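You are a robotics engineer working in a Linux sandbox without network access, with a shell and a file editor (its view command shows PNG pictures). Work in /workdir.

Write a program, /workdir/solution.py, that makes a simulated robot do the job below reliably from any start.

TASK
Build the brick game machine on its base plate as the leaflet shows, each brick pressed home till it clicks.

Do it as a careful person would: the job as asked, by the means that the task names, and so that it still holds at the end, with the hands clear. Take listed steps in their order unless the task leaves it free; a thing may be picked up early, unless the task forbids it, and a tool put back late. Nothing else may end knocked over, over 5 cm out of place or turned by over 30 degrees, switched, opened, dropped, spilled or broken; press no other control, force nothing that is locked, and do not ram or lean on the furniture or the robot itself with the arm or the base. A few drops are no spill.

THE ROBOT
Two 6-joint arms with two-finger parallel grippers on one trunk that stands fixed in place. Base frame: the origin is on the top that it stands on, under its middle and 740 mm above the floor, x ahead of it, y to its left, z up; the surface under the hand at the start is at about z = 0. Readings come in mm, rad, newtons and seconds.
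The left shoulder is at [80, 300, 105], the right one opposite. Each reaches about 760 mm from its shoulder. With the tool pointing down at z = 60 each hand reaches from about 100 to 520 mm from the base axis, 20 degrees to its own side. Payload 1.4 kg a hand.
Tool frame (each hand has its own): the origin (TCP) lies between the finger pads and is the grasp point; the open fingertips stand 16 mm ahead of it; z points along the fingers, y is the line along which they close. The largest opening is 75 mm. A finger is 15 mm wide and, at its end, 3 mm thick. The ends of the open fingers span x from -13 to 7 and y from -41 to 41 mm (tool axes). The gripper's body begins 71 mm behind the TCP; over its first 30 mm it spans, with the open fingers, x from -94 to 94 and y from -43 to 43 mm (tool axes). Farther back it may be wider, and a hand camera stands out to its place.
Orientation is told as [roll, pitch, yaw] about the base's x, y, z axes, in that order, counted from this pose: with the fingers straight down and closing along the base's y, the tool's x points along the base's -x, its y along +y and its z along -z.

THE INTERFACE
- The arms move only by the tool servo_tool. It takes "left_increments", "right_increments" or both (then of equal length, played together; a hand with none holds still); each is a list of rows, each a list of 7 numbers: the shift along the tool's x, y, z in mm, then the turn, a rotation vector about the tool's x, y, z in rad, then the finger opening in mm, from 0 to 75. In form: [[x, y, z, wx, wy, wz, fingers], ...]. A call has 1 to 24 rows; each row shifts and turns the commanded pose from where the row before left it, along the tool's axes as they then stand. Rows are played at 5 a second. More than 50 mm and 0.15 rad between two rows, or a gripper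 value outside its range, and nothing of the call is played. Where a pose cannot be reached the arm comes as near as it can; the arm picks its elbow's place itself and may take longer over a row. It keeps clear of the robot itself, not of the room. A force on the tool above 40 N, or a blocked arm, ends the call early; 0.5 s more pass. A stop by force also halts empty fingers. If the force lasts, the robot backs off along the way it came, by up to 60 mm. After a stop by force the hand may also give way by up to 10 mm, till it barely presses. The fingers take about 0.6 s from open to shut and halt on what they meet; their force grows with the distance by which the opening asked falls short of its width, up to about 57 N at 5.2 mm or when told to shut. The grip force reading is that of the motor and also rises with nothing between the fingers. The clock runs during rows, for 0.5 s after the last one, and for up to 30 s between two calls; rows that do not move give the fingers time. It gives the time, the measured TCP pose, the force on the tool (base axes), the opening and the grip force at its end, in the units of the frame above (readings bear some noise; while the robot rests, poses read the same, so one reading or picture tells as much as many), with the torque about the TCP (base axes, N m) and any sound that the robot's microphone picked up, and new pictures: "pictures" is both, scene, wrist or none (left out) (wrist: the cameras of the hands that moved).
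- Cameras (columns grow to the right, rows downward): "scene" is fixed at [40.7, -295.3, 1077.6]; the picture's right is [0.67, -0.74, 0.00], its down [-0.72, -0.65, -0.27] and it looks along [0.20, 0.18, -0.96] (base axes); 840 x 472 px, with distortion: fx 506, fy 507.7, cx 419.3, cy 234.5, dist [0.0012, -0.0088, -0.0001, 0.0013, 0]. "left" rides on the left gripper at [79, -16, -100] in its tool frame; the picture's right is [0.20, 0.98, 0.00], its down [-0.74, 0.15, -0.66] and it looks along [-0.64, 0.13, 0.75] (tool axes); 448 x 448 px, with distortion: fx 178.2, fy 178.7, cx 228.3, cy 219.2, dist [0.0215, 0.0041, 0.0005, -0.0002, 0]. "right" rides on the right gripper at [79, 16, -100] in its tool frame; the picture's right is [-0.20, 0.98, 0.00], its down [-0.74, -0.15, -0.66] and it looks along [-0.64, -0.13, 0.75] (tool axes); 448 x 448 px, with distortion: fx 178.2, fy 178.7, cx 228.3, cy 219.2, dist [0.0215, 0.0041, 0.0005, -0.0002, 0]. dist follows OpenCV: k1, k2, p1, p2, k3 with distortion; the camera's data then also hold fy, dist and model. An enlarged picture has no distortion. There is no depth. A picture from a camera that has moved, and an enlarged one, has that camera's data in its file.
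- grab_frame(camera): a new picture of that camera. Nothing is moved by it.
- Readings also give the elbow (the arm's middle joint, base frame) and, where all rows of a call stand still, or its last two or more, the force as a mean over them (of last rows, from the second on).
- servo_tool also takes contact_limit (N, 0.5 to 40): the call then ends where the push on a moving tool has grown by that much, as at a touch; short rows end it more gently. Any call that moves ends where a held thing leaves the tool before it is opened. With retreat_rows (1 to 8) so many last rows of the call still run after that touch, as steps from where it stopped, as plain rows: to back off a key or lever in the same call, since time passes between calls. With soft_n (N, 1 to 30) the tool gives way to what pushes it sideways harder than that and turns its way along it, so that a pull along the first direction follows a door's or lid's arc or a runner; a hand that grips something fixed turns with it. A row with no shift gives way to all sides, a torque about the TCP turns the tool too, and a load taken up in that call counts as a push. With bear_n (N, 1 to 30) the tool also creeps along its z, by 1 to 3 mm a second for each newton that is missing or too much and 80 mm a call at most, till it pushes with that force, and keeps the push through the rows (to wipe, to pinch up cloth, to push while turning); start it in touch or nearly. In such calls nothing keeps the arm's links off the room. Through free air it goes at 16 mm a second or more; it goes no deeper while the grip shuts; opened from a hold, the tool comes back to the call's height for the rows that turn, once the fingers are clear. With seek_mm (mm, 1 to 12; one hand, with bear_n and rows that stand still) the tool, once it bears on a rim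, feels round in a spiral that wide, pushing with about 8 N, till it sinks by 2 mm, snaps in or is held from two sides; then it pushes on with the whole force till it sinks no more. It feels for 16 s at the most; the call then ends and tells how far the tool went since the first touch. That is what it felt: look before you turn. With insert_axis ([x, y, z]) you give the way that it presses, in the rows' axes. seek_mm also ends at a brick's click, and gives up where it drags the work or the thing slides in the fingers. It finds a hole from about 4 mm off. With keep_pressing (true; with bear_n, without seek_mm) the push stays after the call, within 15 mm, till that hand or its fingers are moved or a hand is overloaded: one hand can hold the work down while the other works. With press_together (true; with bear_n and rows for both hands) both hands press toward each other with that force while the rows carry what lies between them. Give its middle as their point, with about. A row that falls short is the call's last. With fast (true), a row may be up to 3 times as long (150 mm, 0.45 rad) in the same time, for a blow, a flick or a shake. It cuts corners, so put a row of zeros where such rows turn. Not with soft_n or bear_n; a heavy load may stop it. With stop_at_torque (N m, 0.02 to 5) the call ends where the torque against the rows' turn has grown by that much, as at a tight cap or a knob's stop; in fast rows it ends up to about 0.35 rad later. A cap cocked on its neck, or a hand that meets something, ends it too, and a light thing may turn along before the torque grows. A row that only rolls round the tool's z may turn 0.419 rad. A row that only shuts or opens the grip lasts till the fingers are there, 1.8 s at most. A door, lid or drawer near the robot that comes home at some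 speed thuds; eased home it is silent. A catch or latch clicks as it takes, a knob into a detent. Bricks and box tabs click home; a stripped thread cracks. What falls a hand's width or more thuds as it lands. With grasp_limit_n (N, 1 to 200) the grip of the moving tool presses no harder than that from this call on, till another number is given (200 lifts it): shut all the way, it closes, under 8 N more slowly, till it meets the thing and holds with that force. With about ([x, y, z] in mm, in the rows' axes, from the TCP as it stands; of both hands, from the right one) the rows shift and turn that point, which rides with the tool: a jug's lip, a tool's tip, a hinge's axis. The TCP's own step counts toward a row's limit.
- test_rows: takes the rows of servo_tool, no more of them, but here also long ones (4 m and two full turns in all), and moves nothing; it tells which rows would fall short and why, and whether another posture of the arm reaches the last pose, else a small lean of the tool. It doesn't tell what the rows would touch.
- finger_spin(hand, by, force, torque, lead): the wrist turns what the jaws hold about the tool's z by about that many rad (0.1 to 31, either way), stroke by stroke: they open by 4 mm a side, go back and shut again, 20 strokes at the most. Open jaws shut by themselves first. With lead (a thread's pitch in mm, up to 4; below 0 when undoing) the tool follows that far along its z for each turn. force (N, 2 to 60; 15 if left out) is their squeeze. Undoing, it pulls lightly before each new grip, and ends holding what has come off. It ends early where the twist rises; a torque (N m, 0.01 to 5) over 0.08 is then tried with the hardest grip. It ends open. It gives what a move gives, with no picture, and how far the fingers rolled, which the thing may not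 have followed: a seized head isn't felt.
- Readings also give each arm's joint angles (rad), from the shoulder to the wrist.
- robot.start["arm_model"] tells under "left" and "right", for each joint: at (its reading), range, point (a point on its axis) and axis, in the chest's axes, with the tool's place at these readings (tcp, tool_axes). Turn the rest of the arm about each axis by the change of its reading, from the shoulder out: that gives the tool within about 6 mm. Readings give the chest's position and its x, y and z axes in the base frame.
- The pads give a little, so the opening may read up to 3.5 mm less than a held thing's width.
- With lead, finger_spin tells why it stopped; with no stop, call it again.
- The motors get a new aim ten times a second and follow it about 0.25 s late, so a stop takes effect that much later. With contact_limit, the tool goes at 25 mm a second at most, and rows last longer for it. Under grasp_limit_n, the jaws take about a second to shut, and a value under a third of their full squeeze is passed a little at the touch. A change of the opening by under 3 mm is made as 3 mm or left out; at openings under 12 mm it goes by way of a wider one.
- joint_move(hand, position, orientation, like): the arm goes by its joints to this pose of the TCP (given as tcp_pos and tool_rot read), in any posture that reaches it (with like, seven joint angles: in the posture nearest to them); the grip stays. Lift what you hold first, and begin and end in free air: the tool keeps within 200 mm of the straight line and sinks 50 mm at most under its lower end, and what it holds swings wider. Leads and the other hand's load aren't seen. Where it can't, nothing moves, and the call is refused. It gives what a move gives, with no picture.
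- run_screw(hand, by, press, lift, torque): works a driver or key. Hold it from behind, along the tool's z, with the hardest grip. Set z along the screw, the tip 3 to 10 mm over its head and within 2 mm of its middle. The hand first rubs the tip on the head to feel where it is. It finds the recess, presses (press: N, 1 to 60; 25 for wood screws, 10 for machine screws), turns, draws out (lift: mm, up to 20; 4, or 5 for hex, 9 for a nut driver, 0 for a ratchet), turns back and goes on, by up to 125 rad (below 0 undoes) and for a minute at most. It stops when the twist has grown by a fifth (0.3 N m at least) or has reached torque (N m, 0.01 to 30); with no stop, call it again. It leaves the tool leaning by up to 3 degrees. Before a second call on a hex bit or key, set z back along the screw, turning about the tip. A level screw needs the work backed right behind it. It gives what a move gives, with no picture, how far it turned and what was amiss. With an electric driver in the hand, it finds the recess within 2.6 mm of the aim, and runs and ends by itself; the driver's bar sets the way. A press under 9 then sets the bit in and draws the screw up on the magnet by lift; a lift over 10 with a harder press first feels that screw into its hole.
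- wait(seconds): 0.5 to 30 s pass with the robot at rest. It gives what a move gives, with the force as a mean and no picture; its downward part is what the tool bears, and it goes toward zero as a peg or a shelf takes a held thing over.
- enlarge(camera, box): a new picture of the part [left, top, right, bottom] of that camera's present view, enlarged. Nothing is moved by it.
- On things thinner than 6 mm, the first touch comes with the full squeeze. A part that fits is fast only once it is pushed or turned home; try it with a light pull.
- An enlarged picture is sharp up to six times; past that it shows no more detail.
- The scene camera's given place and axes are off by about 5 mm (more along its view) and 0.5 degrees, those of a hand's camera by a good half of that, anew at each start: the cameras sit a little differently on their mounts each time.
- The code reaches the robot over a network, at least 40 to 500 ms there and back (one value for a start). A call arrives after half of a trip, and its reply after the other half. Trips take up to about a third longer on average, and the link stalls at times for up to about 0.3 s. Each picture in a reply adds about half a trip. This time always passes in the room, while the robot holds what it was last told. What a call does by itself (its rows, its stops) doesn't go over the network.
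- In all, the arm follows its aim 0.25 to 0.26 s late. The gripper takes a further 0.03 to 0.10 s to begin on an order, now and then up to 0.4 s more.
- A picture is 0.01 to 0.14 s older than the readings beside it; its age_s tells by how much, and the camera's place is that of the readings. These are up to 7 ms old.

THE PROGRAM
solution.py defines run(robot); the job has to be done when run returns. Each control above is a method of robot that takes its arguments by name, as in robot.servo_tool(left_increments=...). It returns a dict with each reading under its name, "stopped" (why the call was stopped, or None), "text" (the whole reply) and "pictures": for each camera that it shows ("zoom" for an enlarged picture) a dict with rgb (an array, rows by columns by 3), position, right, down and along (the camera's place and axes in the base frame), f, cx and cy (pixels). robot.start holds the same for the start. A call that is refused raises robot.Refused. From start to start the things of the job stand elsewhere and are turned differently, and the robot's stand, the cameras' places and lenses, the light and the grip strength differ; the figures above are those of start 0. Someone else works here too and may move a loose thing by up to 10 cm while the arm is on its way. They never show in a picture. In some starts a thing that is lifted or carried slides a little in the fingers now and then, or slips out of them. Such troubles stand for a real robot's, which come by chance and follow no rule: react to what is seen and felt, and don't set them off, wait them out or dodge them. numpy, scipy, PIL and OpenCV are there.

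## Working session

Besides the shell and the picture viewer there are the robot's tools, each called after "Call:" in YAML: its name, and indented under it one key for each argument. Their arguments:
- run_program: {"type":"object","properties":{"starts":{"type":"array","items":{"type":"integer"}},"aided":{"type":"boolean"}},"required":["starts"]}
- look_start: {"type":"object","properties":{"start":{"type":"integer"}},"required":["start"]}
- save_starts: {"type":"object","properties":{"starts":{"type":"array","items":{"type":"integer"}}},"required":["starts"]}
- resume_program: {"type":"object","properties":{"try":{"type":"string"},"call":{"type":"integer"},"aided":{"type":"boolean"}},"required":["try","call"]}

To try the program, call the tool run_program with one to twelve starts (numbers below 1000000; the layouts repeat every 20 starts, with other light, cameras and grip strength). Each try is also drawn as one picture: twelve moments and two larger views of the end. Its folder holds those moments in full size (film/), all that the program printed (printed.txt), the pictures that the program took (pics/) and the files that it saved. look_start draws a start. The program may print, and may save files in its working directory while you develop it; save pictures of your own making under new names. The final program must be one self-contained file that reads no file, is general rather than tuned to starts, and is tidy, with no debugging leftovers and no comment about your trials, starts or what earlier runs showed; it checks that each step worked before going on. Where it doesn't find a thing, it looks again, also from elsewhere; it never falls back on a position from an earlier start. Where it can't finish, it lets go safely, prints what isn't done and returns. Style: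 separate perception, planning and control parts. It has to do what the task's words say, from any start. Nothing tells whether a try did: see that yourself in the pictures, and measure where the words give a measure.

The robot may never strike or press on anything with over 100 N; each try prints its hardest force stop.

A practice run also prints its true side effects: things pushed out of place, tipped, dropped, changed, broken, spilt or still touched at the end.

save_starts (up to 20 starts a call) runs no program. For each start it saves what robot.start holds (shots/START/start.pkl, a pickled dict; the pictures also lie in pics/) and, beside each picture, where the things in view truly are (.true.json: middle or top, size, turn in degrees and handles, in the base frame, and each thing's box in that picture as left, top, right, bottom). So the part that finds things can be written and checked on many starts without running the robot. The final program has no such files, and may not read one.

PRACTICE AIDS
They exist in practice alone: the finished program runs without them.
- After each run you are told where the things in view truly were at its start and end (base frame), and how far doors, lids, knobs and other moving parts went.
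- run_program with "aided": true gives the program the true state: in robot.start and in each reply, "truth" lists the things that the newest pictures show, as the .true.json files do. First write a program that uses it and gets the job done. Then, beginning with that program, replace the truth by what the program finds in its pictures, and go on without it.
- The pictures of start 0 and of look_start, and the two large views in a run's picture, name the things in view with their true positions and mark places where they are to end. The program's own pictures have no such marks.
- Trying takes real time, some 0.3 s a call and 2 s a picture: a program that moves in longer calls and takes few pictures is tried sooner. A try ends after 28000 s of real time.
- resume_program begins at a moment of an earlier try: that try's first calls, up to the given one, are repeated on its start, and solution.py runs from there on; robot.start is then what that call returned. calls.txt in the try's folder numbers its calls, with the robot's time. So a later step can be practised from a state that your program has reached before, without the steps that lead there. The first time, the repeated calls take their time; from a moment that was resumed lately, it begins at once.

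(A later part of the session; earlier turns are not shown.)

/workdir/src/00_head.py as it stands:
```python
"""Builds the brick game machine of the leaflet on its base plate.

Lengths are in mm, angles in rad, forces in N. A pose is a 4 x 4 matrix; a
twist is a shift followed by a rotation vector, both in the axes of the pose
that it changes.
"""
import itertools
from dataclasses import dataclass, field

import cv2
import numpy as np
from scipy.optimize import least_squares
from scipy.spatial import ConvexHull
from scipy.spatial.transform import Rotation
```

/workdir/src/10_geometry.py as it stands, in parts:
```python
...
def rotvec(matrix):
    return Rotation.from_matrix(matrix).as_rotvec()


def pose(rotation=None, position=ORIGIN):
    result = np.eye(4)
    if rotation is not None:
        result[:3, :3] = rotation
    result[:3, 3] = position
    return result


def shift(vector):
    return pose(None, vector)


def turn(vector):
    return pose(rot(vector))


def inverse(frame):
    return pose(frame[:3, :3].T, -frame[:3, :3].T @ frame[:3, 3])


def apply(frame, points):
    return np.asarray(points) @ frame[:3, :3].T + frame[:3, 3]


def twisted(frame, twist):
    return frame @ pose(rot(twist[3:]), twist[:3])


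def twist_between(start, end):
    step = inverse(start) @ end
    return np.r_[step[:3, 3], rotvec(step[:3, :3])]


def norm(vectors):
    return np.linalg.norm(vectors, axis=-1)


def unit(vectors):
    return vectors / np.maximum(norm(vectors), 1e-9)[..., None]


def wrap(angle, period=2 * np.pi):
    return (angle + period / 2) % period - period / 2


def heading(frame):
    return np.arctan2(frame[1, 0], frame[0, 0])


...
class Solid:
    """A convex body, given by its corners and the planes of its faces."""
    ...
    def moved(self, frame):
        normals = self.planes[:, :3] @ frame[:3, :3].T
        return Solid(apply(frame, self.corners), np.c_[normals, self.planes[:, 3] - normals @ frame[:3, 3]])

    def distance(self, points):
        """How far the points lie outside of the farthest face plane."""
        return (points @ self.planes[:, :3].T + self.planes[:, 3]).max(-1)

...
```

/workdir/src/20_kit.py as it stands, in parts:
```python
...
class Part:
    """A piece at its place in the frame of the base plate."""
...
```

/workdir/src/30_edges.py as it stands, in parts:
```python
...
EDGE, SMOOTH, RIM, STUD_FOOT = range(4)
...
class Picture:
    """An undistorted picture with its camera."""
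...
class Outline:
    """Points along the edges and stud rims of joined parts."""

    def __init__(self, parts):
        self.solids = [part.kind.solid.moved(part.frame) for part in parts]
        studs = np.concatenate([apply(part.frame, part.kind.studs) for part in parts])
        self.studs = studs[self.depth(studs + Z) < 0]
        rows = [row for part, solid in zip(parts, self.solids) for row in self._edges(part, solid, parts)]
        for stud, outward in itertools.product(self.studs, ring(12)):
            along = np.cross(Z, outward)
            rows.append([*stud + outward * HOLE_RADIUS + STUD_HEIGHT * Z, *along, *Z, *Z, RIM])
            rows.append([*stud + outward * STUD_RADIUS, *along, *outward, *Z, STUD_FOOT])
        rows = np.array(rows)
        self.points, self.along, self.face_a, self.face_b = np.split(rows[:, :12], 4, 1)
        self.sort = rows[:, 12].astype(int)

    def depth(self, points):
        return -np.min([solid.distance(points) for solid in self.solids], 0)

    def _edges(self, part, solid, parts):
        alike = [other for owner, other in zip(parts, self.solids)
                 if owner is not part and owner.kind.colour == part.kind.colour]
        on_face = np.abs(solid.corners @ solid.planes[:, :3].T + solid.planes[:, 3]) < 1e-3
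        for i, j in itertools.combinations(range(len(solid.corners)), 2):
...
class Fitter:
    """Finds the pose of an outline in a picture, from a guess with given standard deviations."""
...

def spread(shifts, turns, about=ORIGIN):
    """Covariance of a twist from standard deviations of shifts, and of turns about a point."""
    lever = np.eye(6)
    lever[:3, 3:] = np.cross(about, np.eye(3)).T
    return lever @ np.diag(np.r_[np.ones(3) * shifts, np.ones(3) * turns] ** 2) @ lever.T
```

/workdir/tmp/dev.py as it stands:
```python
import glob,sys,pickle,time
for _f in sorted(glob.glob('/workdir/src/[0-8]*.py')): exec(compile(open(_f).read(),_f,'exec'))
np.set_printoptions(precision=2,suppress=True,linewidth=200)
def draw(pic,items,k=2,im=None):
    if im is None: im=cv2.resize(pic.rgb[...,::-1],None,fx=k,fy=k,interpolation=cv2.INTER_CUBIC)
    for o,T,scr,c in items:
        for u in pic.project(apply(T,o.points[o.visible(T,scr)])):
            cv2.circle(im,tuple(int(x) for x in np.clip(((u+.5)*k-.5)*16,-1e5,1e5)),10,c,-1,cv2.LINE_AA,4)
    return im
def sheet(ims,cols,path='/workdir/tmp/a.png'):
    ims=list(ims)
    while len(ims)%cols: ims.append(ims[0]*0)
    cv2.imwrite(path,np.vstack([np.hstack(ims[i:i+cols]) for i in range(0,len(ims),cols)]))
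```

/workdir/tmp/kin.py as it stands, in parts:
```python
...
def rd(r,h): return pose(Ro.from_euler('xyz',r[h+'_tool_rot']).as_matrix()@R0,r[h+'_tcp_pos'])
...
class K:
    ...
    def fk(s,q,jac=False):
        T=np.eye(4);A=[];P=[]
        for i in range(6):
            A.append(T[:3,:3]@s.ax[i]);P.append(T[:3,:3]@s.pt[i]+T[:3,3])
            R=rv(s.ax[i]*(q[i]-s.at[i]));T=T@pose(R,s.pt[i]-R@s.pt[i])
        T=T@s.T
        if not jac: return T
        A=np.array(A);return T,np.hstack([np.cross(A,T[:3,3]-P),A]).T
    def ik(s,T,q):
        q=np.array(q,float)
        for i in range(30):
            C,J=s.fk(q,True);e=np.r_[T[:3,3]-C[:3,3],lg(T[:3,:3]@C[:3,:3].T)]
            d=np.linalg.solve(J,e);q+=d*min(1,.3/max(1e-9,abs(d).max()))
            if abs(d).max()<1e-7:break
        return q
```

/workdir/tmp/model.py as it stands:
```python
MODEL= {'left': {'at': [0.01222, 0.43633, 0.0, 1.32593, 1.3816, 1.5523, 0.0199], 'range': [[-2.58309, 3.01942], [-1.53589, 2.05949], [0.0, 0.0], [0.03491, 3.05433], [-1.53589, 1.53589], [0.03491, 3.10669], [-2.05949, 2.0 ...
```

View /workdir/tmp/a.png

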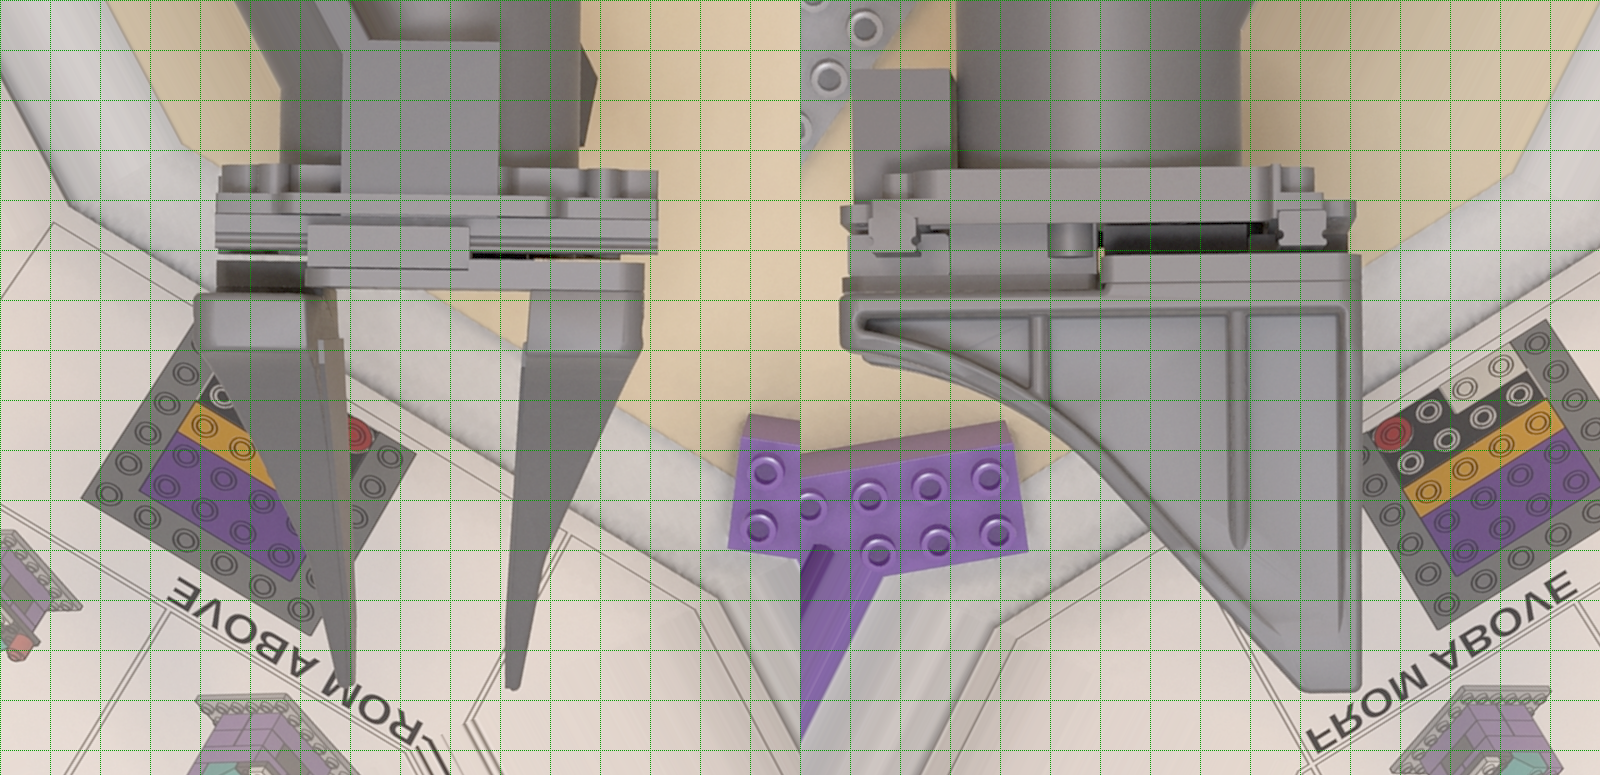

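```bash
cd /workdir
cat > tmp/t4.py <<'EOF'
exec(open('/workdir/tmp/dev.py').read())
sys.path.insert(0,'tmp');import kin;from model import MODEL
for s in (18,16):
    A=pickle.load(open(f'tmp/cal{s}.pkl','rb'))
    for h in ('right','left'):
        L=[e for e in A if e['kind']=='move' and e['h']==h];k=kin.K(MODEL[h])
        q=np.array([np.array(e['r'][h+'_joint angles'])[kin.IDX] for e in L]);qc=np.array([k.ik(e['C'],x) for e,x in zip(L,q)]);lag=qc-q
        tau=np.array([k.fk(x,True)[1].T@np.r_[e['r'][h+'_contact_force'],np.array(e['r'][h+'_torque'])*1e3]/1e3 for e,x in zip(L,q)])
        sg=np.sign(np.diff(qc,axis=0))*(abs(np.diff(qc,axis=0))>.07);l=lag[1:]*1e3
        print(s,h,'kp',np.array([-np.polyfit(lag[:,j],tau[:,j],1)[0] for j in range(6)]),'t0',np.array([np.polyfit(lag[:,j],tau[:,j],1)[1] for j in range(6)]))
        P=np.array([l[sg[:,j]>0,j].mean() for j in range(6)]);N=np.array([l[sg[:,j]<0,j].mean() for j in range(6)])
        print('   half',(P-N)/2,'bias',(P+N)/2,'sd',np.array([l[sg[:,j]>0,j].std() for j in range(6)]))
L=pickle.load(open('runs/005_start13/log.pkl','rb'));h='right'
k=kin.K(L[0][1]['arm_model']['right']);C=kin.rd(L[0][1],'right');lag=[];tau=[];W=[]
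for n,(tag,r) in enumerate(L):
    if isinstance(tag,list):
        for row in tag: C=C@pose(rot(row[3:6]),row[:3])
    q=np.array(r['right_joint angles'])[kin.IDX];lag.append(k.ik(C,q)-q);W.append(np.r_[r[h+'_contact_force'],np.array(r[h+'_torque'])*1e3]);tau.append(k.fk(q,True)[1].T@W[-1]/1e3)
B=np.linalg.lstsq(np.c_[lag,np.ones(len(lag))],-np.array(tau),rcond=None)[0];print(B.T)
for s in range(0,20,5):
    m=pickle.load(open(f'shots/{s}/start.pkl','rb'))['arm_model']['left'];print(kin.K(m).fk(np.array([.9,.3,1.6,1.,1.8,.9]))[:3].ravel())
EOF
python3 tmp/t4.py
cat > tmp/t5.py <<'EOF'
exec(open('/workdir/tmp/dev.py').read())
L=[e for e in pickle.load(open('runs/007_start18/log.pkl','rb')) if e['kind']=='pic']
from types import SimpleNamespace as NS
def mount(h):
    s=1 if h=='right' else -1
    return pose(rot(rotvec(np.array([[-.2027*s,-.7385,-.643],[.9792,-.1527*s,-.1333*s],[0,-.6567,.7541]]))),[78.6,16.25*s,-100])
def fingers(w,x):
    parts=[]
    for s in (-1,1):
        c=[(a,s*(w/2+b),z) for z,A,B in ((16,(-5.5,6.5),(0,x[0])),(-6,(-22.5,6.5),(x[1],x[2]))) for a in A for b in B]
        parts.append(Part(NS(solid=Solid(c),studs=np.zeros((0,3)),colour=s),pose()))
    o=Outline(parts);k=o.points[:,2]>-5.9
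    for n in ('points','along','face_a','face_b','sort'): setattr(o,n,getattr(o,n)[k])
    o.sort[:]=SMOOTH
    return o
ims=[]
P=[Picture(e['p']) for e in L]
for x in ([2.4,.8,6.6],[2.4,0,6.6],[2.2,.5,6.],[2.2,.8,7.2],[2.0,.5,6.6],[2.7,.5,6.6]):
  out=[]
  for e,p in zip(L,P):
    if e['w']<20: continue
    o=fingers(e['r'][e['h']+'_gripper_width'],x);G=inverse(mount(e['h']));R=np.eye(6);R[:3,:3]=G[:3,:3].T
    f=Fitter(p,o).fit(G,R@spread([3,3,7],.005)@R.T);out.append([f.score,*twist_between(mount(e['h']),inverse(f.frame))[:3]])
    if e['w']==75 and len(ims)<2: ims.append(draw(p,[(o,f.frame,(),(0,255,0))],3)[330:690,150:1200])
  print(x,np.array(out).ravel())
sheet(ims,1)
EOF
python3 tmp/t5.py
```

```text
18 right kp [  6.29 -37.75 117.74 -58.75  -2.17   2.66] t0 [-0.15  0.18 -0.15  0.28  0.03 -0.03]
   half [ 7.15 24.76 21.19 26.48 19.08 22.36] bias [-1.33 -2.22 -3.11  0.41  0.31 -1.95] sd [1.41 4.5  5.97 2.7  2.17 7.25]
18 left kp [ 16.08 -27.65 101.08 -79.57   2.03  -0.65] t0 [-0.07  0.25 -0.46 -0.1  -0.02  0.07]
   half [ 5.71 26.59 22.81 20.91 19.78 19.56] bias [ 0.02  0.95 -8.16  4.38  0.35  0.73] sd [1.91 4.03 4.75 6.74 3.68 5.47]
16 right kp [ 19.41 -21.81  95.99 -36.96   0.6    1.25] t0 [-0.05  0.05 -0.13  0.09  0.01  0.01]
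   half [ 6.89 22.04 20.04 18.77 22.47 20.11] bias [ 0.89 -1.48 -3.44 -1.01  0.95 -1.3 ] sd [2.13 2.71 4.29 3.86 4.04 2.62]
16 left kp [ 58.44 -35.1  127.65 -80.69   4.36   9.24] t0 [ 0.16  0.35 -0.44  0.17  0.04 -0.06]
   half [ 4.49 25.24 18.26 20.39 17.81 17.63] bias [ 1.5  -1.41 -5.75  2.24  0.83 -0.8 ] sd [1.82 2.33 2.83 5.96 4.14 2.55]
[[ 33.32  -2.08   0.72   1.32   2.69  -3.71  -0.02]
 [  4.36   4.73  40.32  -8.49  -9.47  -2.52   0.07]
 [  1.5  -35.94  69.73 -14.34 -14.67  -4.85   0.17]
 [ -0.92 -40.41  38.78  -4.31  -6.97  -3.22   0.11]
 [-18.     0.88   0.6   -1.05   4.16  -0.81   0.02]
 [  5.01  -0.78  -0.3    1.12   0.12   5.47  -0.02]]
[ -0.95  -0.02   0.32 300.21  -0.03   1.    -0.04   4.15  -0.32  -0.05  -0.95  91.54]
[ -0.95  -0.02   0.32 300.12  -0.03   1.    -0.04   4.14  -0.32  -0.05  -0.95  91.63]
[ -0.95  -0.02   0.32 300.15  -0.03   1.    -0.04   4.14  -0.32  -0.05  -0.95  91.54]
[ -0.95  -0.02   0.32 300.16  -0.03   1.    -0.04   4.1   -0.32  -0.05  -0.95  91.55]
[2.4, 0.8, 6.6] [ 0.62  1.95 -1.13  0.35  0.63  1.93 -0.89  0.13  0.67  1.43 -0.67 -0.22  0.64  2.25 -4.32  2.21  0.66  2.04 -4.21  1.99  0.73  3.12 -3.64  1.5 ]
[2.4, 0, 6.6] [ 0.79  1.44 -1.22  0.44  0.85  1.36 -1.18  0.25  0.89  1.72 -1.03  1.04  0.9   2.62 -4.59  2.41  0.92  2.46 -4.37  2.36  0.9   2.3  -4.35  3.15]
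[2.2, 0.5, 6.0] [ 0.6   1.87 -0.5   0.36  0.62  2.12  0.06  0.07  0.67  2.41  0.74 -0.87  0.66  2.06 -3.56  2.18  0.66  1.75 -3.07  1.25  0.71  2.6  -2.69  2.5 ]
[2.2, 0.8, 7.2] [ 0.59  1.94 -2.14  0.12  0.59  2.06 -1.83 -0.13  0.6   1.79 -1.72 -0.13  0.63  2.02 -5.32  1.96  0.63  1.94 -5.26  1.7   0.69  2.95 -4.46  0.62]
[2.0, 0.5, 6.6] [ 0.63  1.9  -1.42  0.28  0.63  2.08 -1.12 -0.22  0.68  2.08 -0.61 -0.63  0.66  2.3  -4.81  1.95  0.68  2.16 -4.52  1.59  0.75  2.75 -3.74  1.93]
[2.7, 0.5, 6.6] [ 0.71  1.82 -1.04  0.24  0.75  2.15 -0.81  0.05  0.79  1.73 -0.71 -0.23  0.77  2.06 -4.27  2.07  0.81  2.07 -4.26  1.78  0.87  2.93 -3.75  1.86]
```

View /workdir/tmp/a.png

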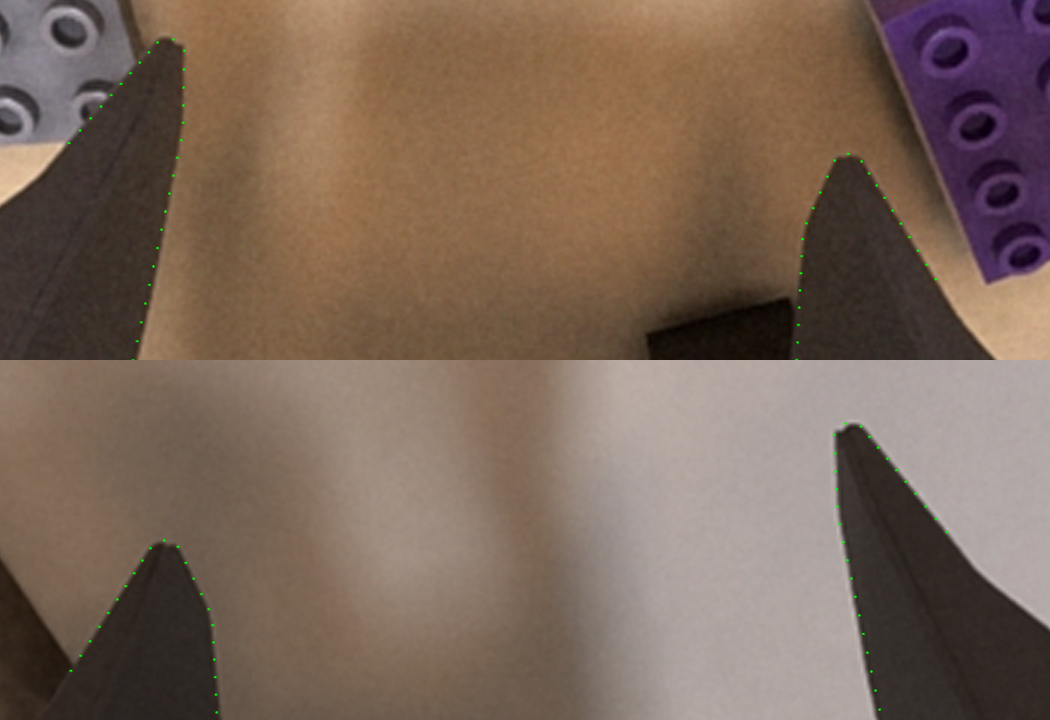

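```bash
cd /workdir; python3 -c "
import pickle
L=pickle.load(open('runs/007_start18/log.pkl','rb'))
for e in [e for e in L if e['kind']=='move'][-10:-8]:
    print([l for l in e['r']['text'].split('\n') if not l.startswith(('left_','right_','chest'))],e['r']['stopped'],[k for k in e['r'] if not k.startswith(('left_','right_','chest'))])
"
cat > src/15_arm_model.py <<'EOF'


# =============================================================================
# Models of the arms and grippers
# =============================================================================

HANDS = {"left": 1, "right": -1}
MOVING_JOINTS = [0, 1, 3, 4, 5, 6]
TOOL_DOWN = np.diag([-1.0, 1.0, -1.0])
FULL_OPENING = 75.0
TIP = 16.0
FINGER_SECTIONS = [(TIP, -5.5, 2.4), (-7.0, -23.3, 6.8), (-42.0, -58.0, 23.0), (-52.0, -95.0, 28.0)]


class Chain:
    """Kinematics of one arm: a turning base, three pitch joints, a sideways wrist joint and a roll."""

    def __init__(self, model, chest, side):
        at = np.array(model["at"])[MOVING_JOINTS]
        base, shoulder, elbow, wrist, hinge, roll = np.array(model["point"])[MOVING_JOINTS] + chest
        hinge_axis = unit(np.array(model["axis"][MOVING_JOINTS[4]]))
        crossing = hinge + hinge_axis * ((roll - hinge) @ hinge_axis)
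        self.mirror = -side
        self.limits = np.array(model["range"])[MOVING_JOINTS]
        self.base = np.r_[base[:2], shoulder[2]]
        self.shoulder = norm(shoulder - self.base)
        self.upper_arm, self.forearm, self.wrist = norm(elbow - shoulder), norm(wrist - elbow), norm(crossing - wrist)
        self.crook = np.arccos((wrist - elbow)[2] / self.forearm) - at[1] - at[2]
        self.tool = np.array(model["tool_axes"]) @ (np.array(model["tcp"]) + chest - crossing)

    def skeleton(self, q):
        """A point on each joint's axis, the axes, and the tool's pose."""
        facing = rot(Z * self.mirror * q[0])
        ahead, across = facing[:, 0], facing[:, 1]
        points = [self.base, self.base + ahead * self.shoulder]
        for length, angle in ((self.upper_arm, q[1]), (self.forearm, q[1] + q[2] + self.crook),
                              (self.wrist, q[1] + q[2] + q[3])):
            points.append(points[-1] + length * (ahead * np.sin(angle) + Z * np.cos(angle)))
        wrist = facing @ rot(Y * (q[1] + q[2] + q[3]))
        tool = wrist @ rot(X * self.mirror * (q[4] - np.pi / 2)) @ rot(Z * self.mirror * q[5])
        axes = [Z * self.mirror, across, across, across, wrist[:, 0] * self.mirror, tool[:, 2] * self.mirror]
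        return np.array(points + points[-1:]), np.array(axes), pose(tool, points[-1] + tool @ self.tool)

    def forward(self, q):
        return self.skeleton(q)[2]

    def jacobian(self, q, point=ORIGIN):
        """How a point of the tool frame moves and turns with the joints, in base axes."""
        points, axes, tool = self.skeleton(q)
        return np.c_[np.cross(axes, apply(tool, point) - points), axes].T

    def solve(self, tool):
        """Joint angles for a tool pose with the elbow up, or None if it is too far or too near."""
        x, y, z = apply(tool, -self.tool) - self.base
        bearing = np.arctan2(y, x)
        local = rot(-Z * bearing) @ tool[:3, :3]
        sideways = np.arcsin(np.clip(-local[1, 2], -1, 1))
        pitch = np.arctan2(local[0, 2], local[2, 2]) % (2 * np.pi)
        roll = heading(rot(-X * sideways) @ rot(-Y * pitch) @ local)
        out = np.hypot(x, y) - self.shoulder - self.wrist * np.sin(pitch)
        up = z - self.wrist * np.cos(pitch)
        cosine = (out ** 2 + up ** 2 - self.upper_arm ** 2 - self.forearm ** 2) / (2 * self.upper_arm * self.forearm)
        if abs(cosine) > 1:
            return None
        bend = np.arccos(cosine)
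        lean = np.arctan2(out, up) - np.arctan2(self.forearm * np.sin(bend), self.upper_arm + self.forearm * cosine)
        elbow = bend - self.crook
        return np.array([self.mirror * bearing, lean, elbow, pitch - lean - elbow,
                         np.pi / 2 + self.mirror * sideways, self.mirror * roll])

    def slack(self, q):
        """Angle left to the nearest joint limit; a nearly straight elbow counts as one."""
        if q is None:
            return -1.0
        return min((q - self.limits[:, 0]).min(), (self.limits[:, 1] - q).min(), q[2] + self.crook - 0.3)


def tool_pose(position, yaw=0.0, pitch=0.0, roll=0.0):
    return pose(rot(Z * yaw) @ rot(Y * pitch) @ rot(X * roll) @ TOOL_DOWN, position)


def finger_solids(opening, sections=3):
    """Both fingers in the tool frame, section by section from the tips."""
    return [Solid([(x, side * (opening / 2 + y), z) for z, back, thickness in FINGER_SECTIONS[k:k + 2]
                   for x in (back, 6.5) for y in (0, thickness)])
            for k in range(sections) for side in (-1, 1)]


class Calibration:
    """Where tool and hand camera truly are, given the motors' angles and the way each last pushed."""

    GEAR_PLAY = np.array([2.4, 0.8, 0.6, 2.0, 1.7, 1.2]) * 1e-3
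    SAG_PER_MM = np.array([0, 8, 10, 0, 0, 0]) * 1e-3 / 300
    HAND_CENTRE = np.array([-44.0, 0, -130.0])

    def __init__(self, chain, mount):
        self.chain, self.mount = chain, mount
        self.offsets = np.zeros(6)

    def deviation(self, q):
        return self.offsets - self.SAG_PER_MM * self.chain.jacobian(q, self.HAND_CENTRE)[2]

    def tool(self, q, push=0.0):
        return self.chain.forward(q + self.deviation(q) - self.GEAR_PLAY * push)

    def solve(self, tool):
        q = self.chain.solve(tool)
        return None if q is None else q - self.deviation(q)
EOF
cat > tmp/t6.py <<'EOF'
exec(open('/workdir/tmp/dev.py').read())
sys.path.insert(0,'tmp');import kin;from model import MODEL
for h in HANDS:
    c=Chain(MODEL[h],[0,0,105],HANDS[h]);k=kin.K(MODEL[h]);print(c.__dict__)
    A=[e for e in pickle.load(open(f'tmp/cal18.pkl','rb')) if e['kind']=='move' and e['h']==h]
    d=np.array([c.solve(kin.rd(e['r'],h))-np.array(e['r'][h+'_joint angles'])[kin.IDX] for e in A])*1e3;print(d.mean(0),d.std(0))
    q=np.array([.9,.3,1.6,1.,1.8,.9]);print(twist_between(c.forward(q),k.fk(q)),c.solve(c.forward(q)))
EOF
python3 tmp/t6.py | grep -v '^  *\['
```

```text
['t: 31.9', 'right hand out of reach, approached as far as the arm can: row 4 (row 4: joint 4 at its end (1 is at the shoulder); short by 15.0 mm and 0.122 rad)', "right joints allow a turn about the tool's z of: [0.175, -1.222]"] None ['stopped', 'text', 't', 'right hand out of reach, approached as far as the arm can', "right joints allow a turn about the tool's z of", 'truth']
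['t: 32.8', 'right hand out of reach, approached as far as the arm can: row 1 (row 1: joint 4 at its end (1 is at the shoulder); short by 11.0 mm and 0.087 rad)', "right joints allow a turn about the tool's z of: [0.175, -1.222]"] None ['stopped', 'text', 't', 'right hand out of reach, approached as far as the arm can', "right joints allow a turn about the tool's z of", 'truth']
{'mirror': -1, 'limits': array([[-2.58,  3.02],
[ 0.05 -0.21  0.15 -0.09  0.13 -0.29] [0.78 0.95 1.3  1.02 1.01 1.01]
[-0.02  0.08  0.03 -0.   -0.   -0.  ] [0.9 0.3 1.6 1.  1.8 0.9]
{'mirror': 1, 'limits': array([[-2.58,  3.02],
[ 0.06 -0.23  0.12  0.2   0.07  0.2 ] [0.63 0.9  1.37 1.14 0.72 0.77]
[ 0.01 -0.04 -0.03  0.   -0.   -0.  ] [0.9 0.3 1.6 1.  1.8 0.9]
```

```bash
cd /workdir; python3 - <<'EOF'
s=open('src/30_edges.py').read()
s=s.replace('''    """Points along the edges and stud rims of joined parts."""

    def __init__(self, parts):
        self.solids = [part.kind.solid.moved(part.frame) for part in parts]
        studs = np.concatenate([apply(part.frame, part.kind.studs) for part in parts])
        self.studs = studs[self.depth(studs + Z) < 0]
        rows = [row for part, solid in zip(parts, self.solids) for row in self._edges(part, solid, parts)]
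''','''    """Points along the edges and stud rims of joined bodies; seams within one colour are left out."""

    def __init__(self, solids, colours, studs=np.zeros((0, 3))):
        self.solids = solids
        self.studs = studs[np.min([solid.distance(studs + Z) for solid in solids], 0) > 0]
        rows = []
        for solid, colour in zip(solids, colours):
            rows += self._edges(solid, [other for other, c in zip(solids, colours) if c == colour and other is not solid])
''')
s=s.replace('''    def depth(self, points):
        return -np.min([solid.distance(points) for solid in self.solids], 0)

    def _edges(self, part, solid, parts):
        alike = [other for owner, other in zip(parts, self.solids)
                 if owner is not part and owner.kind.colour == part.kind.colour]
''','''    @classmethod
    def of_parts(cls, parts):
        return cls([part.kind.solid.moved(part.frame) for part in parts], [part.kind.colour for part in parts],
                   np.concatenate([apply(part.frame, part.kind.studs) for part in parts]))

    @classmethod
    @functools.cache
    def of_kind(cls, kind):
        return cls.of_parts([Part(kind, pose())])

    @classmethod
    def of_fingertips(cls, opening):
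        outline = cls(finger_solids(opening, 1), ["black", "black"])
        outline.sort[:] = SMOOTH
        return outline

    @staticmethod
    def _edges(solid, alike):
''')
s=s.replace('''def spread(shifts, turns, about=ORIGIN):
    """Covariance of a twist from standard deviations of shifts, and of turns about a point."""
    lever = np.eye(6)
''','''def spread(shifts, turns, about=ORIGIN, axes=np.eye(3)):
    """Covariance of a twist from standard deviations of shifts along the axes and of turns about a point."""
    lever = np.eye(6)
    lever[:3, :3] = axes
''')
open('src/30_edges.py','w').write(s)
s=open('src/00_head.py').read().replace('import itertools','import functools\nimport itertools');open('src/00_head.py','w').write(s)
EOF
cat > src/36_calibrate.py <<'EOF'


# =============================================================================
# Perception: calibration from the fingertips and from views of the base plate
# =============================================================================

def mount_from_fingertips(picture, mount, opening):
    """The camera's true pose on the tool, and how well the fingertips were matched."""
    fit = Fitter(picture, Outline.of_fingertips(opening)).fit(
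        inverse(mount), spread([3, 3, 7], 0.004, TIP * Z, mount[:3, :3]))
    return inverse(fit.frame), fit.score


@dataclass
class Sighting:
    calibration: Calibration
    q: np.ndarray
    push: np.ndarray
    plate: np.ndarray  # in the camera's axes


def calibrate_from_sightings(sightings, plate):
    """Sets the arms' joint offsets so that all views agree on a level base plate, and returns its pose."""
    arms = list({id(sighting.calibration): sighting.calibration for sighting in sightings}.values())
    mounts = [arm.mount for arm in arms]
    usual = np.r_[[0.03] * 6, [0.004] * 3, [0.7] * 3]

    def adopt(values):
        for arm, mount, own in zip(arms, mounts, values[3:].reshape(-1, 12) * usual):
            arm.offsets = own[:6]
            arm.mount = shift(TIP * Z + own[9:]) @ turn(own[6:9]) @ shift(-TIP * Z) @ mount
        return twisted(plate, np.array([values[0], values[1], 0, 0, 0, values[2] / 100]))

    def misfit(values):
        level = adopt(values)
        errors = [twist_between(level, s.calibration.tool(s.q, s.push) @ s.calibration.mount @ s.plate)
                  for s in sightings]
        return np.r_[np.ravel(errors / np.repeat([0.7, 0.004], 3)), values[3:]]

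    values = least_squares(misfit, np.zeros(3 + 12 * len(arms)), method="lm").x
    return adopt(least_squares(misfit, values, loss="soft_l1", f_scale=2.5, max_nfev=8).x)
EOF
cat > src/60_arm.py <<'EOF'


# =============================================================================
# Control: one soft arm with its gripper and camera
# =============================================================================

class Setback(Exception):
    """A step did not work and may be tried anew."""


class Arm:
    """Drives the joints through their friction: each one moves only when its aim is a band ahead of it."""

    BAND = np.array([7, 25, 21, 22, 18, 18]) * 1e-3
    STIFFNESS = np.array([80, 80, 80, 10, 10, 10]) * 1e3

    def __init__(self, robot, hand):
        self.robot, self.hand, self.side = robot, hand, HANDS[hand]
        self.chain = Chain(robot.start["arm_model"][hand], np.round(robot.start["chest position"]), self.side)
        self.lens = robot.start["pictures"][hand]
        self._read(robot.start)
        self.aim = self.q.copy()
        self.home = self.q.copy()
        self.push = np.zeros(6)
        self.droop = np.zeros(6)
        self.fingers = FULL_OPENING
        self.calibration = Calibration(self.chain, inverse(self.chain.forward(self.q)) @ Picture(self.lens).frame)

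    def _read(self, reply):
        self.reply = reply
        angles = np.array(reply[f"{self.hand}_joint angles"])[MOVING_JOINTS]
        implied = self.chain.solve(tool_pose(reply[f"{self.hand}_tcp_pos"], *reply[f"{self.hand}_tool_rot"][::-1]))
        agree = implied is not None and np.abs(implied - angles).max() < 0.01
        self.q = (angles + implied) / 2 if agree else angles
        self.opening = reply[f"{self.hand}_gripper_width"]

    @property
    def tool(self):
        return self.calibration.tool(self.q, self.push)

    @property
    def camera(self):
        return self.tool @ self.calibration.mount

    def play(self, aims, **options):
        """Sends joint aims, one to a row."""
        for first in range(0, len(aims), 24):
            poses = [self.chain.forward(q) for q in [self.aim, *aims[first:first + 24]]]
            rows = [[*twist_between(a, b).tolist(), float(self.fingers)] for a, b in zip(poses, poses[1:])]
            self._read(self.robot.servo_tool(**{f"{self.hand}_increments": rows}, **options))
            self.aim = np.array(aims[first:first + 24][-1])
            if self.reply["stopped"] or f"{self.hand} hand out of reach" in self.reply["text"]:
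                self.aim = self.q.copy()
                raise Setback(f"the {self.hand} arm was stopped: {self.reply['stopped'] or 'out of reach'}")

    def _paced(self, aims, step):
        """The aims with as many between them as keeps each row within the step."""
        result, last = [], self.aim
        for aim in aims:
            for count in itertools.count(1):
                between = np.linspace(last, aim, count + 1)
                poses = [self.chain.forward(q) for q in between]
                twists = np.array([twist_between(a, b) for a, b in zip(poses, poses[1:])])
                if norm(twists[:, :3]).max() <= step and norm(twists[:, 3:]).max() <= 0.14:
                    break
            result += list(between[1:])
            last = aim
        return result

    def follow(self, path, step=45.0):
        """Takes the joints along a path, each aim leading its joint by the friction band."""
        aims, last = [], self.q
        for q in path:
            lead = np.clip((q - last) / 0.004, -1, 1)
            self.push = np.where(np.abs(lead) > 0.9, lead, self.push)
            aims.append(q - self.droop + 0.85 * self.BAND * lead)
            last = q
        self.play(self._paced(aims, step))

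    def settle(self, q, joints=np.ones(6)):
        """Rocks the joints with a fading swing, which leaves them in the middle of their bands."""
        swings = np.linspace(1.4, 0.65, 12) * (-1) ** np.arange(12)
        pattern = self.BAND * [1, 1, -1, 1, 1, 1] * joints
        q = np.where(joints, q, self.q)
        self.play([q - self.droop + swing * pattern for swing in [*swings, 0]])
        self.push = self.push * (1 - joints)

    def grip(self, opening, **options):
        self.fingers = opening
        self.play([self.aim] * 2, **options)

    def look(self, points, margin=12.0):
        """An enlarged picture of the hand camera that shows the given points of the base frame."""
        seen = apply(inverse(self.camera), points)
        flat = seen[:, :2] / np.maximum(seen[:, 2:], 30)
        flat *= 1 + self.lens["dist"][0] * (flat ** 2).sum(1, keepdims=True)
        size = np.array(self.lens["rgb"].shape[1::-1])
        pixels = np.clip(flat * self.lens["f"] + [self.lens["cx"], self.lens["cy"]], 0, size)
        side = int(np.clip(np.ptp(pixels, axis=0).max() + 2 * margin, size.min() / 5, size.min()))
        left, top = np.clip((pixels.min(0) + pixels.max(0) - side) / 2, 0, size - side).astype(int).tolist()
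        picture = Picture(self.robot.enlarge(camera=self.hand, box=[left, top, left + side, top + side])["pictures"]["zoom"])
        picture.frame = self.camera
        return picture

    def screens(self):
        """The fingers in the camera's axes."""
        return [solid.moved(inverse(self.calibration.mount)) for solid in finger_solids(self.opening)]
EOF
cat > tmp/xlib.py <<'EOF'

import pickle,time
np.set_printoptions(precision=2,suppress=True,linewidth=200)
LOG=[]
class Spy:
    def __init__(s,r): s.r=r;s.start=r.start;s.Refused=r.Refused;s.truth=r.start.get('truth')
    def __getattr__(s,n):
        def f(**k):
            x=getattr(s.r,n)(**k);LOG.append((n,k,x));s.truth=x.get('truth',s.truth);return x
        return f
def extra(r): return [l for l in r['text'].split('\n') if not l.startswith(('left_','right_','chest','t:'))]
def tp(robot,name,near=None):
    ts=[t for t in robot.truth if t['name']==name]
    t=min(ts,key=lambda t:0 if near is None else norm(np.array(t['centre'][:2])-near))
    return pose(rot(Z*np.radians(t['yaw'])),[*t['centre'][:2],t['foot_top_z'][0]])
def go(a,T,step=45.):
    q=a.calibration.solve(T);assert a.chain.slack(q)>.03,(q,T);a.follow([q],step)
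def line(a,T,step=20.):
    A=a.tool;d=twist_between(A,T);n=int(norm(d[:3])/10)+1
    a.follow([a.calibration.solve(twisted(A,d*(i+1)/n)) for i in range(n)],step)
def exact(a,T,n=3):
    q=a.calibration.solve(T)
    for i in range(n):
        a.settle(q);a.droop=a.droop+.5*(a.q-q)
def calib(robot,a,W):
    p=a.look(apply(a.tool,np.concatenate([s.corners for s in finger_solids(75,1)])),20)
    m0=a.calibration.mount;a.calibration.mount,sc=mount_from_fingertips(p,m0,a.opening);print('mount',sc,twist_between(m0,a.calibration.mount))
    S=[];b=W[:3,3]-a.chain.base;b=np.arctan2(b[1],b[0])
    for yaw,pitch,roll in ((0,0,0),(1.2,0,0),(1.2,-.3,.3),(0,-.5,0),(-1.2,-.3,-.3),(-1.2,0,0)):
        T=tool_pose(ORIGIN,b+yaw,pitch,roll);T[:3,3]=W[:3,3]-T[:3,:3]@[20,0,100]
        if a.chain.slack(a.calibration.solve(T))<.05: continue
        go(a,T);p=a.look(apply(W,BASE_PLATE.extremes),25)
        f=Fitter(p,Outline.of_kind(BASE_PLATE),a.screens()).fit(inverse(p.frame)@W,spread([8,8,4],.04));S.append(Sighting(a.calibration,a.q,a.push,f.frame))
    m1=a.calibration.mount
    W2=calibrate_from_sightings(S,W);print('offsets',a.calibration.offsets*1e3,twist_between(W,W2),a.calibration.mount[:3,3]-m1[:3,3]);return W2
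def run(robot):
    try: main(Spy(robot))
    finally: pickle.dump(LOG,open('log.pkl','wb'))
EOF
cat > tmp/x.py <<'EOF'
def main(robot):
    a=Arm(robot,'right');W=calib(robot,a,tp(robot,'grey base plate'))
    W=W@turn(Z*(wrap(heading(W)+np.pi/2,np.pi/2)-np.pi/2-heading(W)))
    a.fingers=0
    go(a,tool_pose([340,-90,70],0.3));line(a,tool_pose([340,-90,31],0.3));exact(a,tool_pose([340,-90,31],0.3))
    q0=a.q.copy();J=a.chain.jacobian(q0,TIP*Z);c=q0-a.droop
    for k in range(25,75,7):
        a.play([c+np.eye(6)[1]*k*1e-3]);print(k,(a.q-q0)*1e3,apply(a.tool,TIP*Z),a.reply['right_contact_force'])
    for F in (5,10,15,20,25,30):
        a.play([c+np.eye(6)[1]*.045-J[2]*F/a.STIFFNESS]*2);print('F',F,(a.q-q0)*1e3,apply(a.tool,TIP*Z),a.reply['right_contact_force'],a.reply['right_torque'])
    a.play([c]);line(a,tool_pose([340,-90,80],0.3));a.fingers=75
    K=TEAL_2X4;B=tp(robot,'teal two-by-four brick')
    G=shift([0,0,9])@tool_pose(ORIGIN,np.pi/2)@shift([0,0,-TIP])
    go(a,B@shift(45*Z)@G);p=a.look(apply(B,K.extremes),20)
    f=Fitter(p,Outline.of_kind(K),a.screens()).fit(inverse(p.frame)@B,spread([6,6,2],[.02,.02,.05]));B2=p.frame@f.frame;print(f.score,f.rim_score,twist_between(B,B2));B=B2
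    line(a,B@shift(20*Z)@G);exact(a,B@shift(20*Z)@G,2);line(a,B@G,10);print('grasp err',twist_between(B@G,a.tool))
    a.grip(0);print(a.opening,a.reply['right_grasp_force'],extra(a.reply))
    line(a,B@shift(50*Z)@G)
    P=LEAFLET[1].frame
    go(a,W@P@shift(50*Z)@G);H=inverse(G);O=Outline.of_parts(LEAFLET[:1])
    def see(tag):
        nonlocal H,W
        p=a.look(np.r_[apply(a.tool@H,K.extremes),apply(W,BASE_PLATE.extremes)],5)
        f=Fitter(p,Outline.of_kind(K),a.screens()).fit(inverse(a.calibration.mount)@H,spread(2,.03));H=a.calibration.mount@f.frame
        g=Fitter(p,O,a.screens()+[Solid(K.extremes).moved(f.frame)]).fit(inverse(p.frame)@W,spread(2,.01));W=p.frame@g.frame
        print(tag,'%.2f %.2f'%(f.score,g.score),'rel',twist_between(g.frame@P,f.frame)*[1,1,1,57,57,57],'inhand',twist_between(inverse(G),H)*[1,1,1,57,57,57],'W',W[:3,3])
    line(a,W@P@shift(20*Z)@G);see('high')
    line(a,W@P@shift(11*Z)@inverse(H));exact(a,W@P@shift(11*Z)@inverse(H));see('hover')
    for i in range(8):
        exact(a,W@P@shift(11*Z)@inverse(H),1);J=a.chain.jacobian(a.q,H[:3,3]);e=(a.tool@H)[:3,3]-(W@P)[:3,3];e=e-J[:3,1]*(e[2]-4)/J[2,1];print('landing',e)
        if norm(e[:2])<1.2: break
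    q0=a.q.copy();c=q0-a.droop;d=((a.tool@H)[2,3]-(W@P)[2,3]-2)/-J[2,1]
    for F in (0,5,10,15,20,25,30):
        a.play(list(np.linspace(a.aim,c+np.eye(6)[1]*(d+.025)-J[2]*F/a.STIFFNESS,5)[1:]));print('F',F,(a.q-q0)*1e3,a.reply['right_contact_force'],extra(a.reply));see('press')
        if extra(a.reply):break
    a.play([a.q-a.droop]);a.grip(75);see('open');line(a,shift(40*Z)@a.tool)
EOF
cat > mk.sh <<'EOF'
cat src/[0-8]*.py tmp/xlib.py tmp/x.py > solution.py
EOF
sh mk.sh
```

```text
(no output)
```

Call:
run_program:
  starts: [18]
  aided: true

```text
start 18: the program crashed; ended at 41 s after 29 calls; force stops 0; side effects: bk board is still touched; picture: runs/010_start18/film.png
truly, at the start (base frame, mm): grey base plate middle [272.0, -10.0, 14.0], turned 105.0 degrees; purple two-by-four brick middle [268.0, 194.0, 21.0], turned 41.0 degrees; purple two-by-four brick middle [423.0, 291.0, 21.0], turned -172.0 degrees; black two-by-two brick middle [348.0, 171.0, 21.0], turned 120.0 degrees; purple two-by-four brick middle [341.0, 287.0, 21.0], turned 113.0 degrees; purple one-by-two brick middle [250.0, -364.0, 21.0], turned -106.0 degrees; purple one-by-two brick middle [61.0, -126.0, 12.0], turned -17.0 degrees; purple two-by-four brick middle [431.0, 169.0, 21.0], turned -170.0 degrees; purple two-by-four brick middle [313.0, 376.0, 20.0], turned -69.0 degrees; purple one-by-four brick middle [184.0, -303.0, 21.0], turned 110.0 degrees; teal two-by-four sloped brick middle [312.0, -354.0, 21.0], turned 139.0 degrees; black two-by-four building plate middle [435.0, -291.0, 14.0], turned -22.0 degrees; teal two-by-four brick middle [277.0, -189.0, 21.0], turned -50.0 degrees; purple one-by-four brick middle [189.0, 137.0, 21.0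], turned 83.0 degrees; yellow two-by-four brick middle [356.0, -200.0, 21.0], turned -38.0 degrees; beige project board middle [325.0, -29.0, 5.0], turned -90.0 degrees
truly, at the end (base frame, mm): grey base plate middle [272.0, -10.0, 14.0], turned 105.0 degrees; purple two-by-four brick middle [268.0, 194.0, 21.0], turned 41.0 degrees; purple two-by-four brick middle [423.0, 291.0, 21.0], turned -172.0 degrees; black two-by-two brick middle [348.0, 171.0, 21.0], turned 120.0 degrees; purple two-by-four brick middle [341.0, 287.0, 21.0], turned 113.0 degrees; purple one-by-two brick middle [250.0, -364.0, 21.0], turned -106.0 degrees; purple one-by-two brick middle [61.0, -126.0, 12.0], turned -17.0 degrees; purple two-by-four brick middle [431.0, 169.0, 21.0], turned -170.0 degrees; purple two-by-four brick middle [313.0, 376.0, 20.0], turned -69.0 degrees; purple one-by-four brick middle [184.0, -303.0, 21.0], turned 110.0 degrees; teal two-by-four sloped brick middle [312.0, -354.0, 21.0], turned 139.0 degrees; black two-by-four building plate middle [435.0, -291.0, 14.0], turned -22.0 degrees; teal two-by-four brick middle [277.0, -189.0, 21.0], turned -50.0 degrees; purple one-by-four brick middle [189.0, 137.0, 21.0], turned 83.0 degrees; yellow two-by-four brick middle [356.0, -200.0, 21.0], turned -38.0 degrees; beige project board middle [325.0, -29.0, 5.0], turned -90.0 degrees
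mount 0.5888115096746831 [ 2.36 -4.26  3.41 -0.   -0.   -0.  ]
offsets [  0.    -0.02 -16.13  19.7  -19.07  19.96] [3.41 2.28 0.   0.   0.   0.01] [-0.42  0.21  0.06]
25 [ 0.29  1.49  0.16 -0.18 -0.15 -1.2 ] [337.72 -90.69  13.01] [-1.0, -0.9, 1.4]
32 [ 0.86  1.87  0.61 -1.   -0.14 -0.14] [337.61 -90.48  12.76] [-2.5, -2.8, 2.3]
39 [ 1.85  3.59 -0.26 -1.39 -0.42 -0.15] [337.56 -90.03  12.35] [-0.8, -1.3, 3.0]
46 [ 1.73 13.6   0.51 -0.45 -0.38  0.25] [336.42 -90.86   8.98] [-2.8, -2.3, 2.9]
53 [ 0.48 13.86  0.33 -0.53 -0.38 -0.5 ] [336.73 -91.21   8.93] [-2.9, -0.2, 3.5]
60 [ 1.73 14.71  0.76 -0.81 -0.38  0.25] [336.34 -90.92   8.55] [-2.7, -3.1, 4.3]
67 [ 1.79 15.68 -0.14  0.08 -0.66  0.3 ] [336.28 -90.87   8.46] [-6.2, -4.1, 4.6]
74 [ 1.79 15.79  0.11 -0.28 -1.16 -0.2 ] [336.23 -90.82   8.37] [-6.2, -3.5, 6.1]
F 5 [ 1.69 15.28  0.5  -2.12 -0.38  0.2 ] [336.65 -90.72   8.35] [-0.3, -0.1, 6.8] [-0.08, 0.03, 0.02]
F 10 [ 2.03 17.24 -0.51 -1.33  1.3   0.05] [336.7  -90.92   7.93] [-3.4, -2.2, 11.3] [0.2, -0.1, 0.0]
F 15 [ 2.21 17.57  0.92 -3.59  1.3   0.23] [336.73 -90.82   7.43] [-1.1, 0.3, 15.5] [0.06, -0.2, 0.02]
F 20 [ 2.39 18.79  1.61 -4.49  1.3   0.4 ] [336.6  -90.82   6.85] [-2.6, -1.3, 21.2] [0.1, -0.22, 0.04]
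F 25 [ 2.34 20.02  4.21 -5.59  1.83  0.86] [336.1  -91.29   5.9 ] [-1.1, -0.6, 25.4] [0.14, -0.24, -0.01]
F 30 [ 3.45 30.85  5.73 -5.3   1.45  0.45] [334.49 -91.89   2.12] [-2.5, -1.8, 29.1] [0.24, -0.28, -0.03]
Traceback (most recent call last):
  File "solution.py", line 773, in run
    try: main(Spy(robot))
         ~~~~^^^^^^^^^^^^
  File "solution.py", line 785, in main
    a.play([c]);line(a,tool_pose([340,-90,80],0.3));a.fingers=75
    ~~~~~~^^^^^
  File "solution.py", line 679, in play
    self._read(self.robot.servo_tool(**{f"{self.hand}_increments": rows}, **options))
               ~~~~~~~~~~~~~~~~~~~~~^^^^^^^^^^^^^^^^^^^^^^^^^^^^^^^^^^^^^^^^^^^^^^^^
  File "solution.py", line 745, in f
    x=getattr(s.r,n)(**k);LOG.append((n,k,x));s.truth=x.get('truth',s.truth);return x
Refused: row 1 steps farther than a row can; nothing moved
```

```bash
cd /workdir
python3 - <<'EOF'
s=open('src/60_arm.py').read()
s=s.replace('''    def play(self, aims, **options):
        """Sends joint aims, one to a row."""
''','''    def play(self, aims, step=45.0, **options):
        """Sends joint aims, one to a row unless they lie more than a step apart."""
        aims = self._paced(aims, step)
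''').replace("self.play(self._paced(aims, step))","self.play(aims, step)")
open('src/60_arm.py','w').write(s)
s=open('tmp/x.py').read()
a=s.index("    a.fingers=0");b=s.index("    K=TEAL")
open('tmp/x.py','w').write(s[:a]+s[b:])
EOF
sh mk.sh
```

```text
(no output)
```

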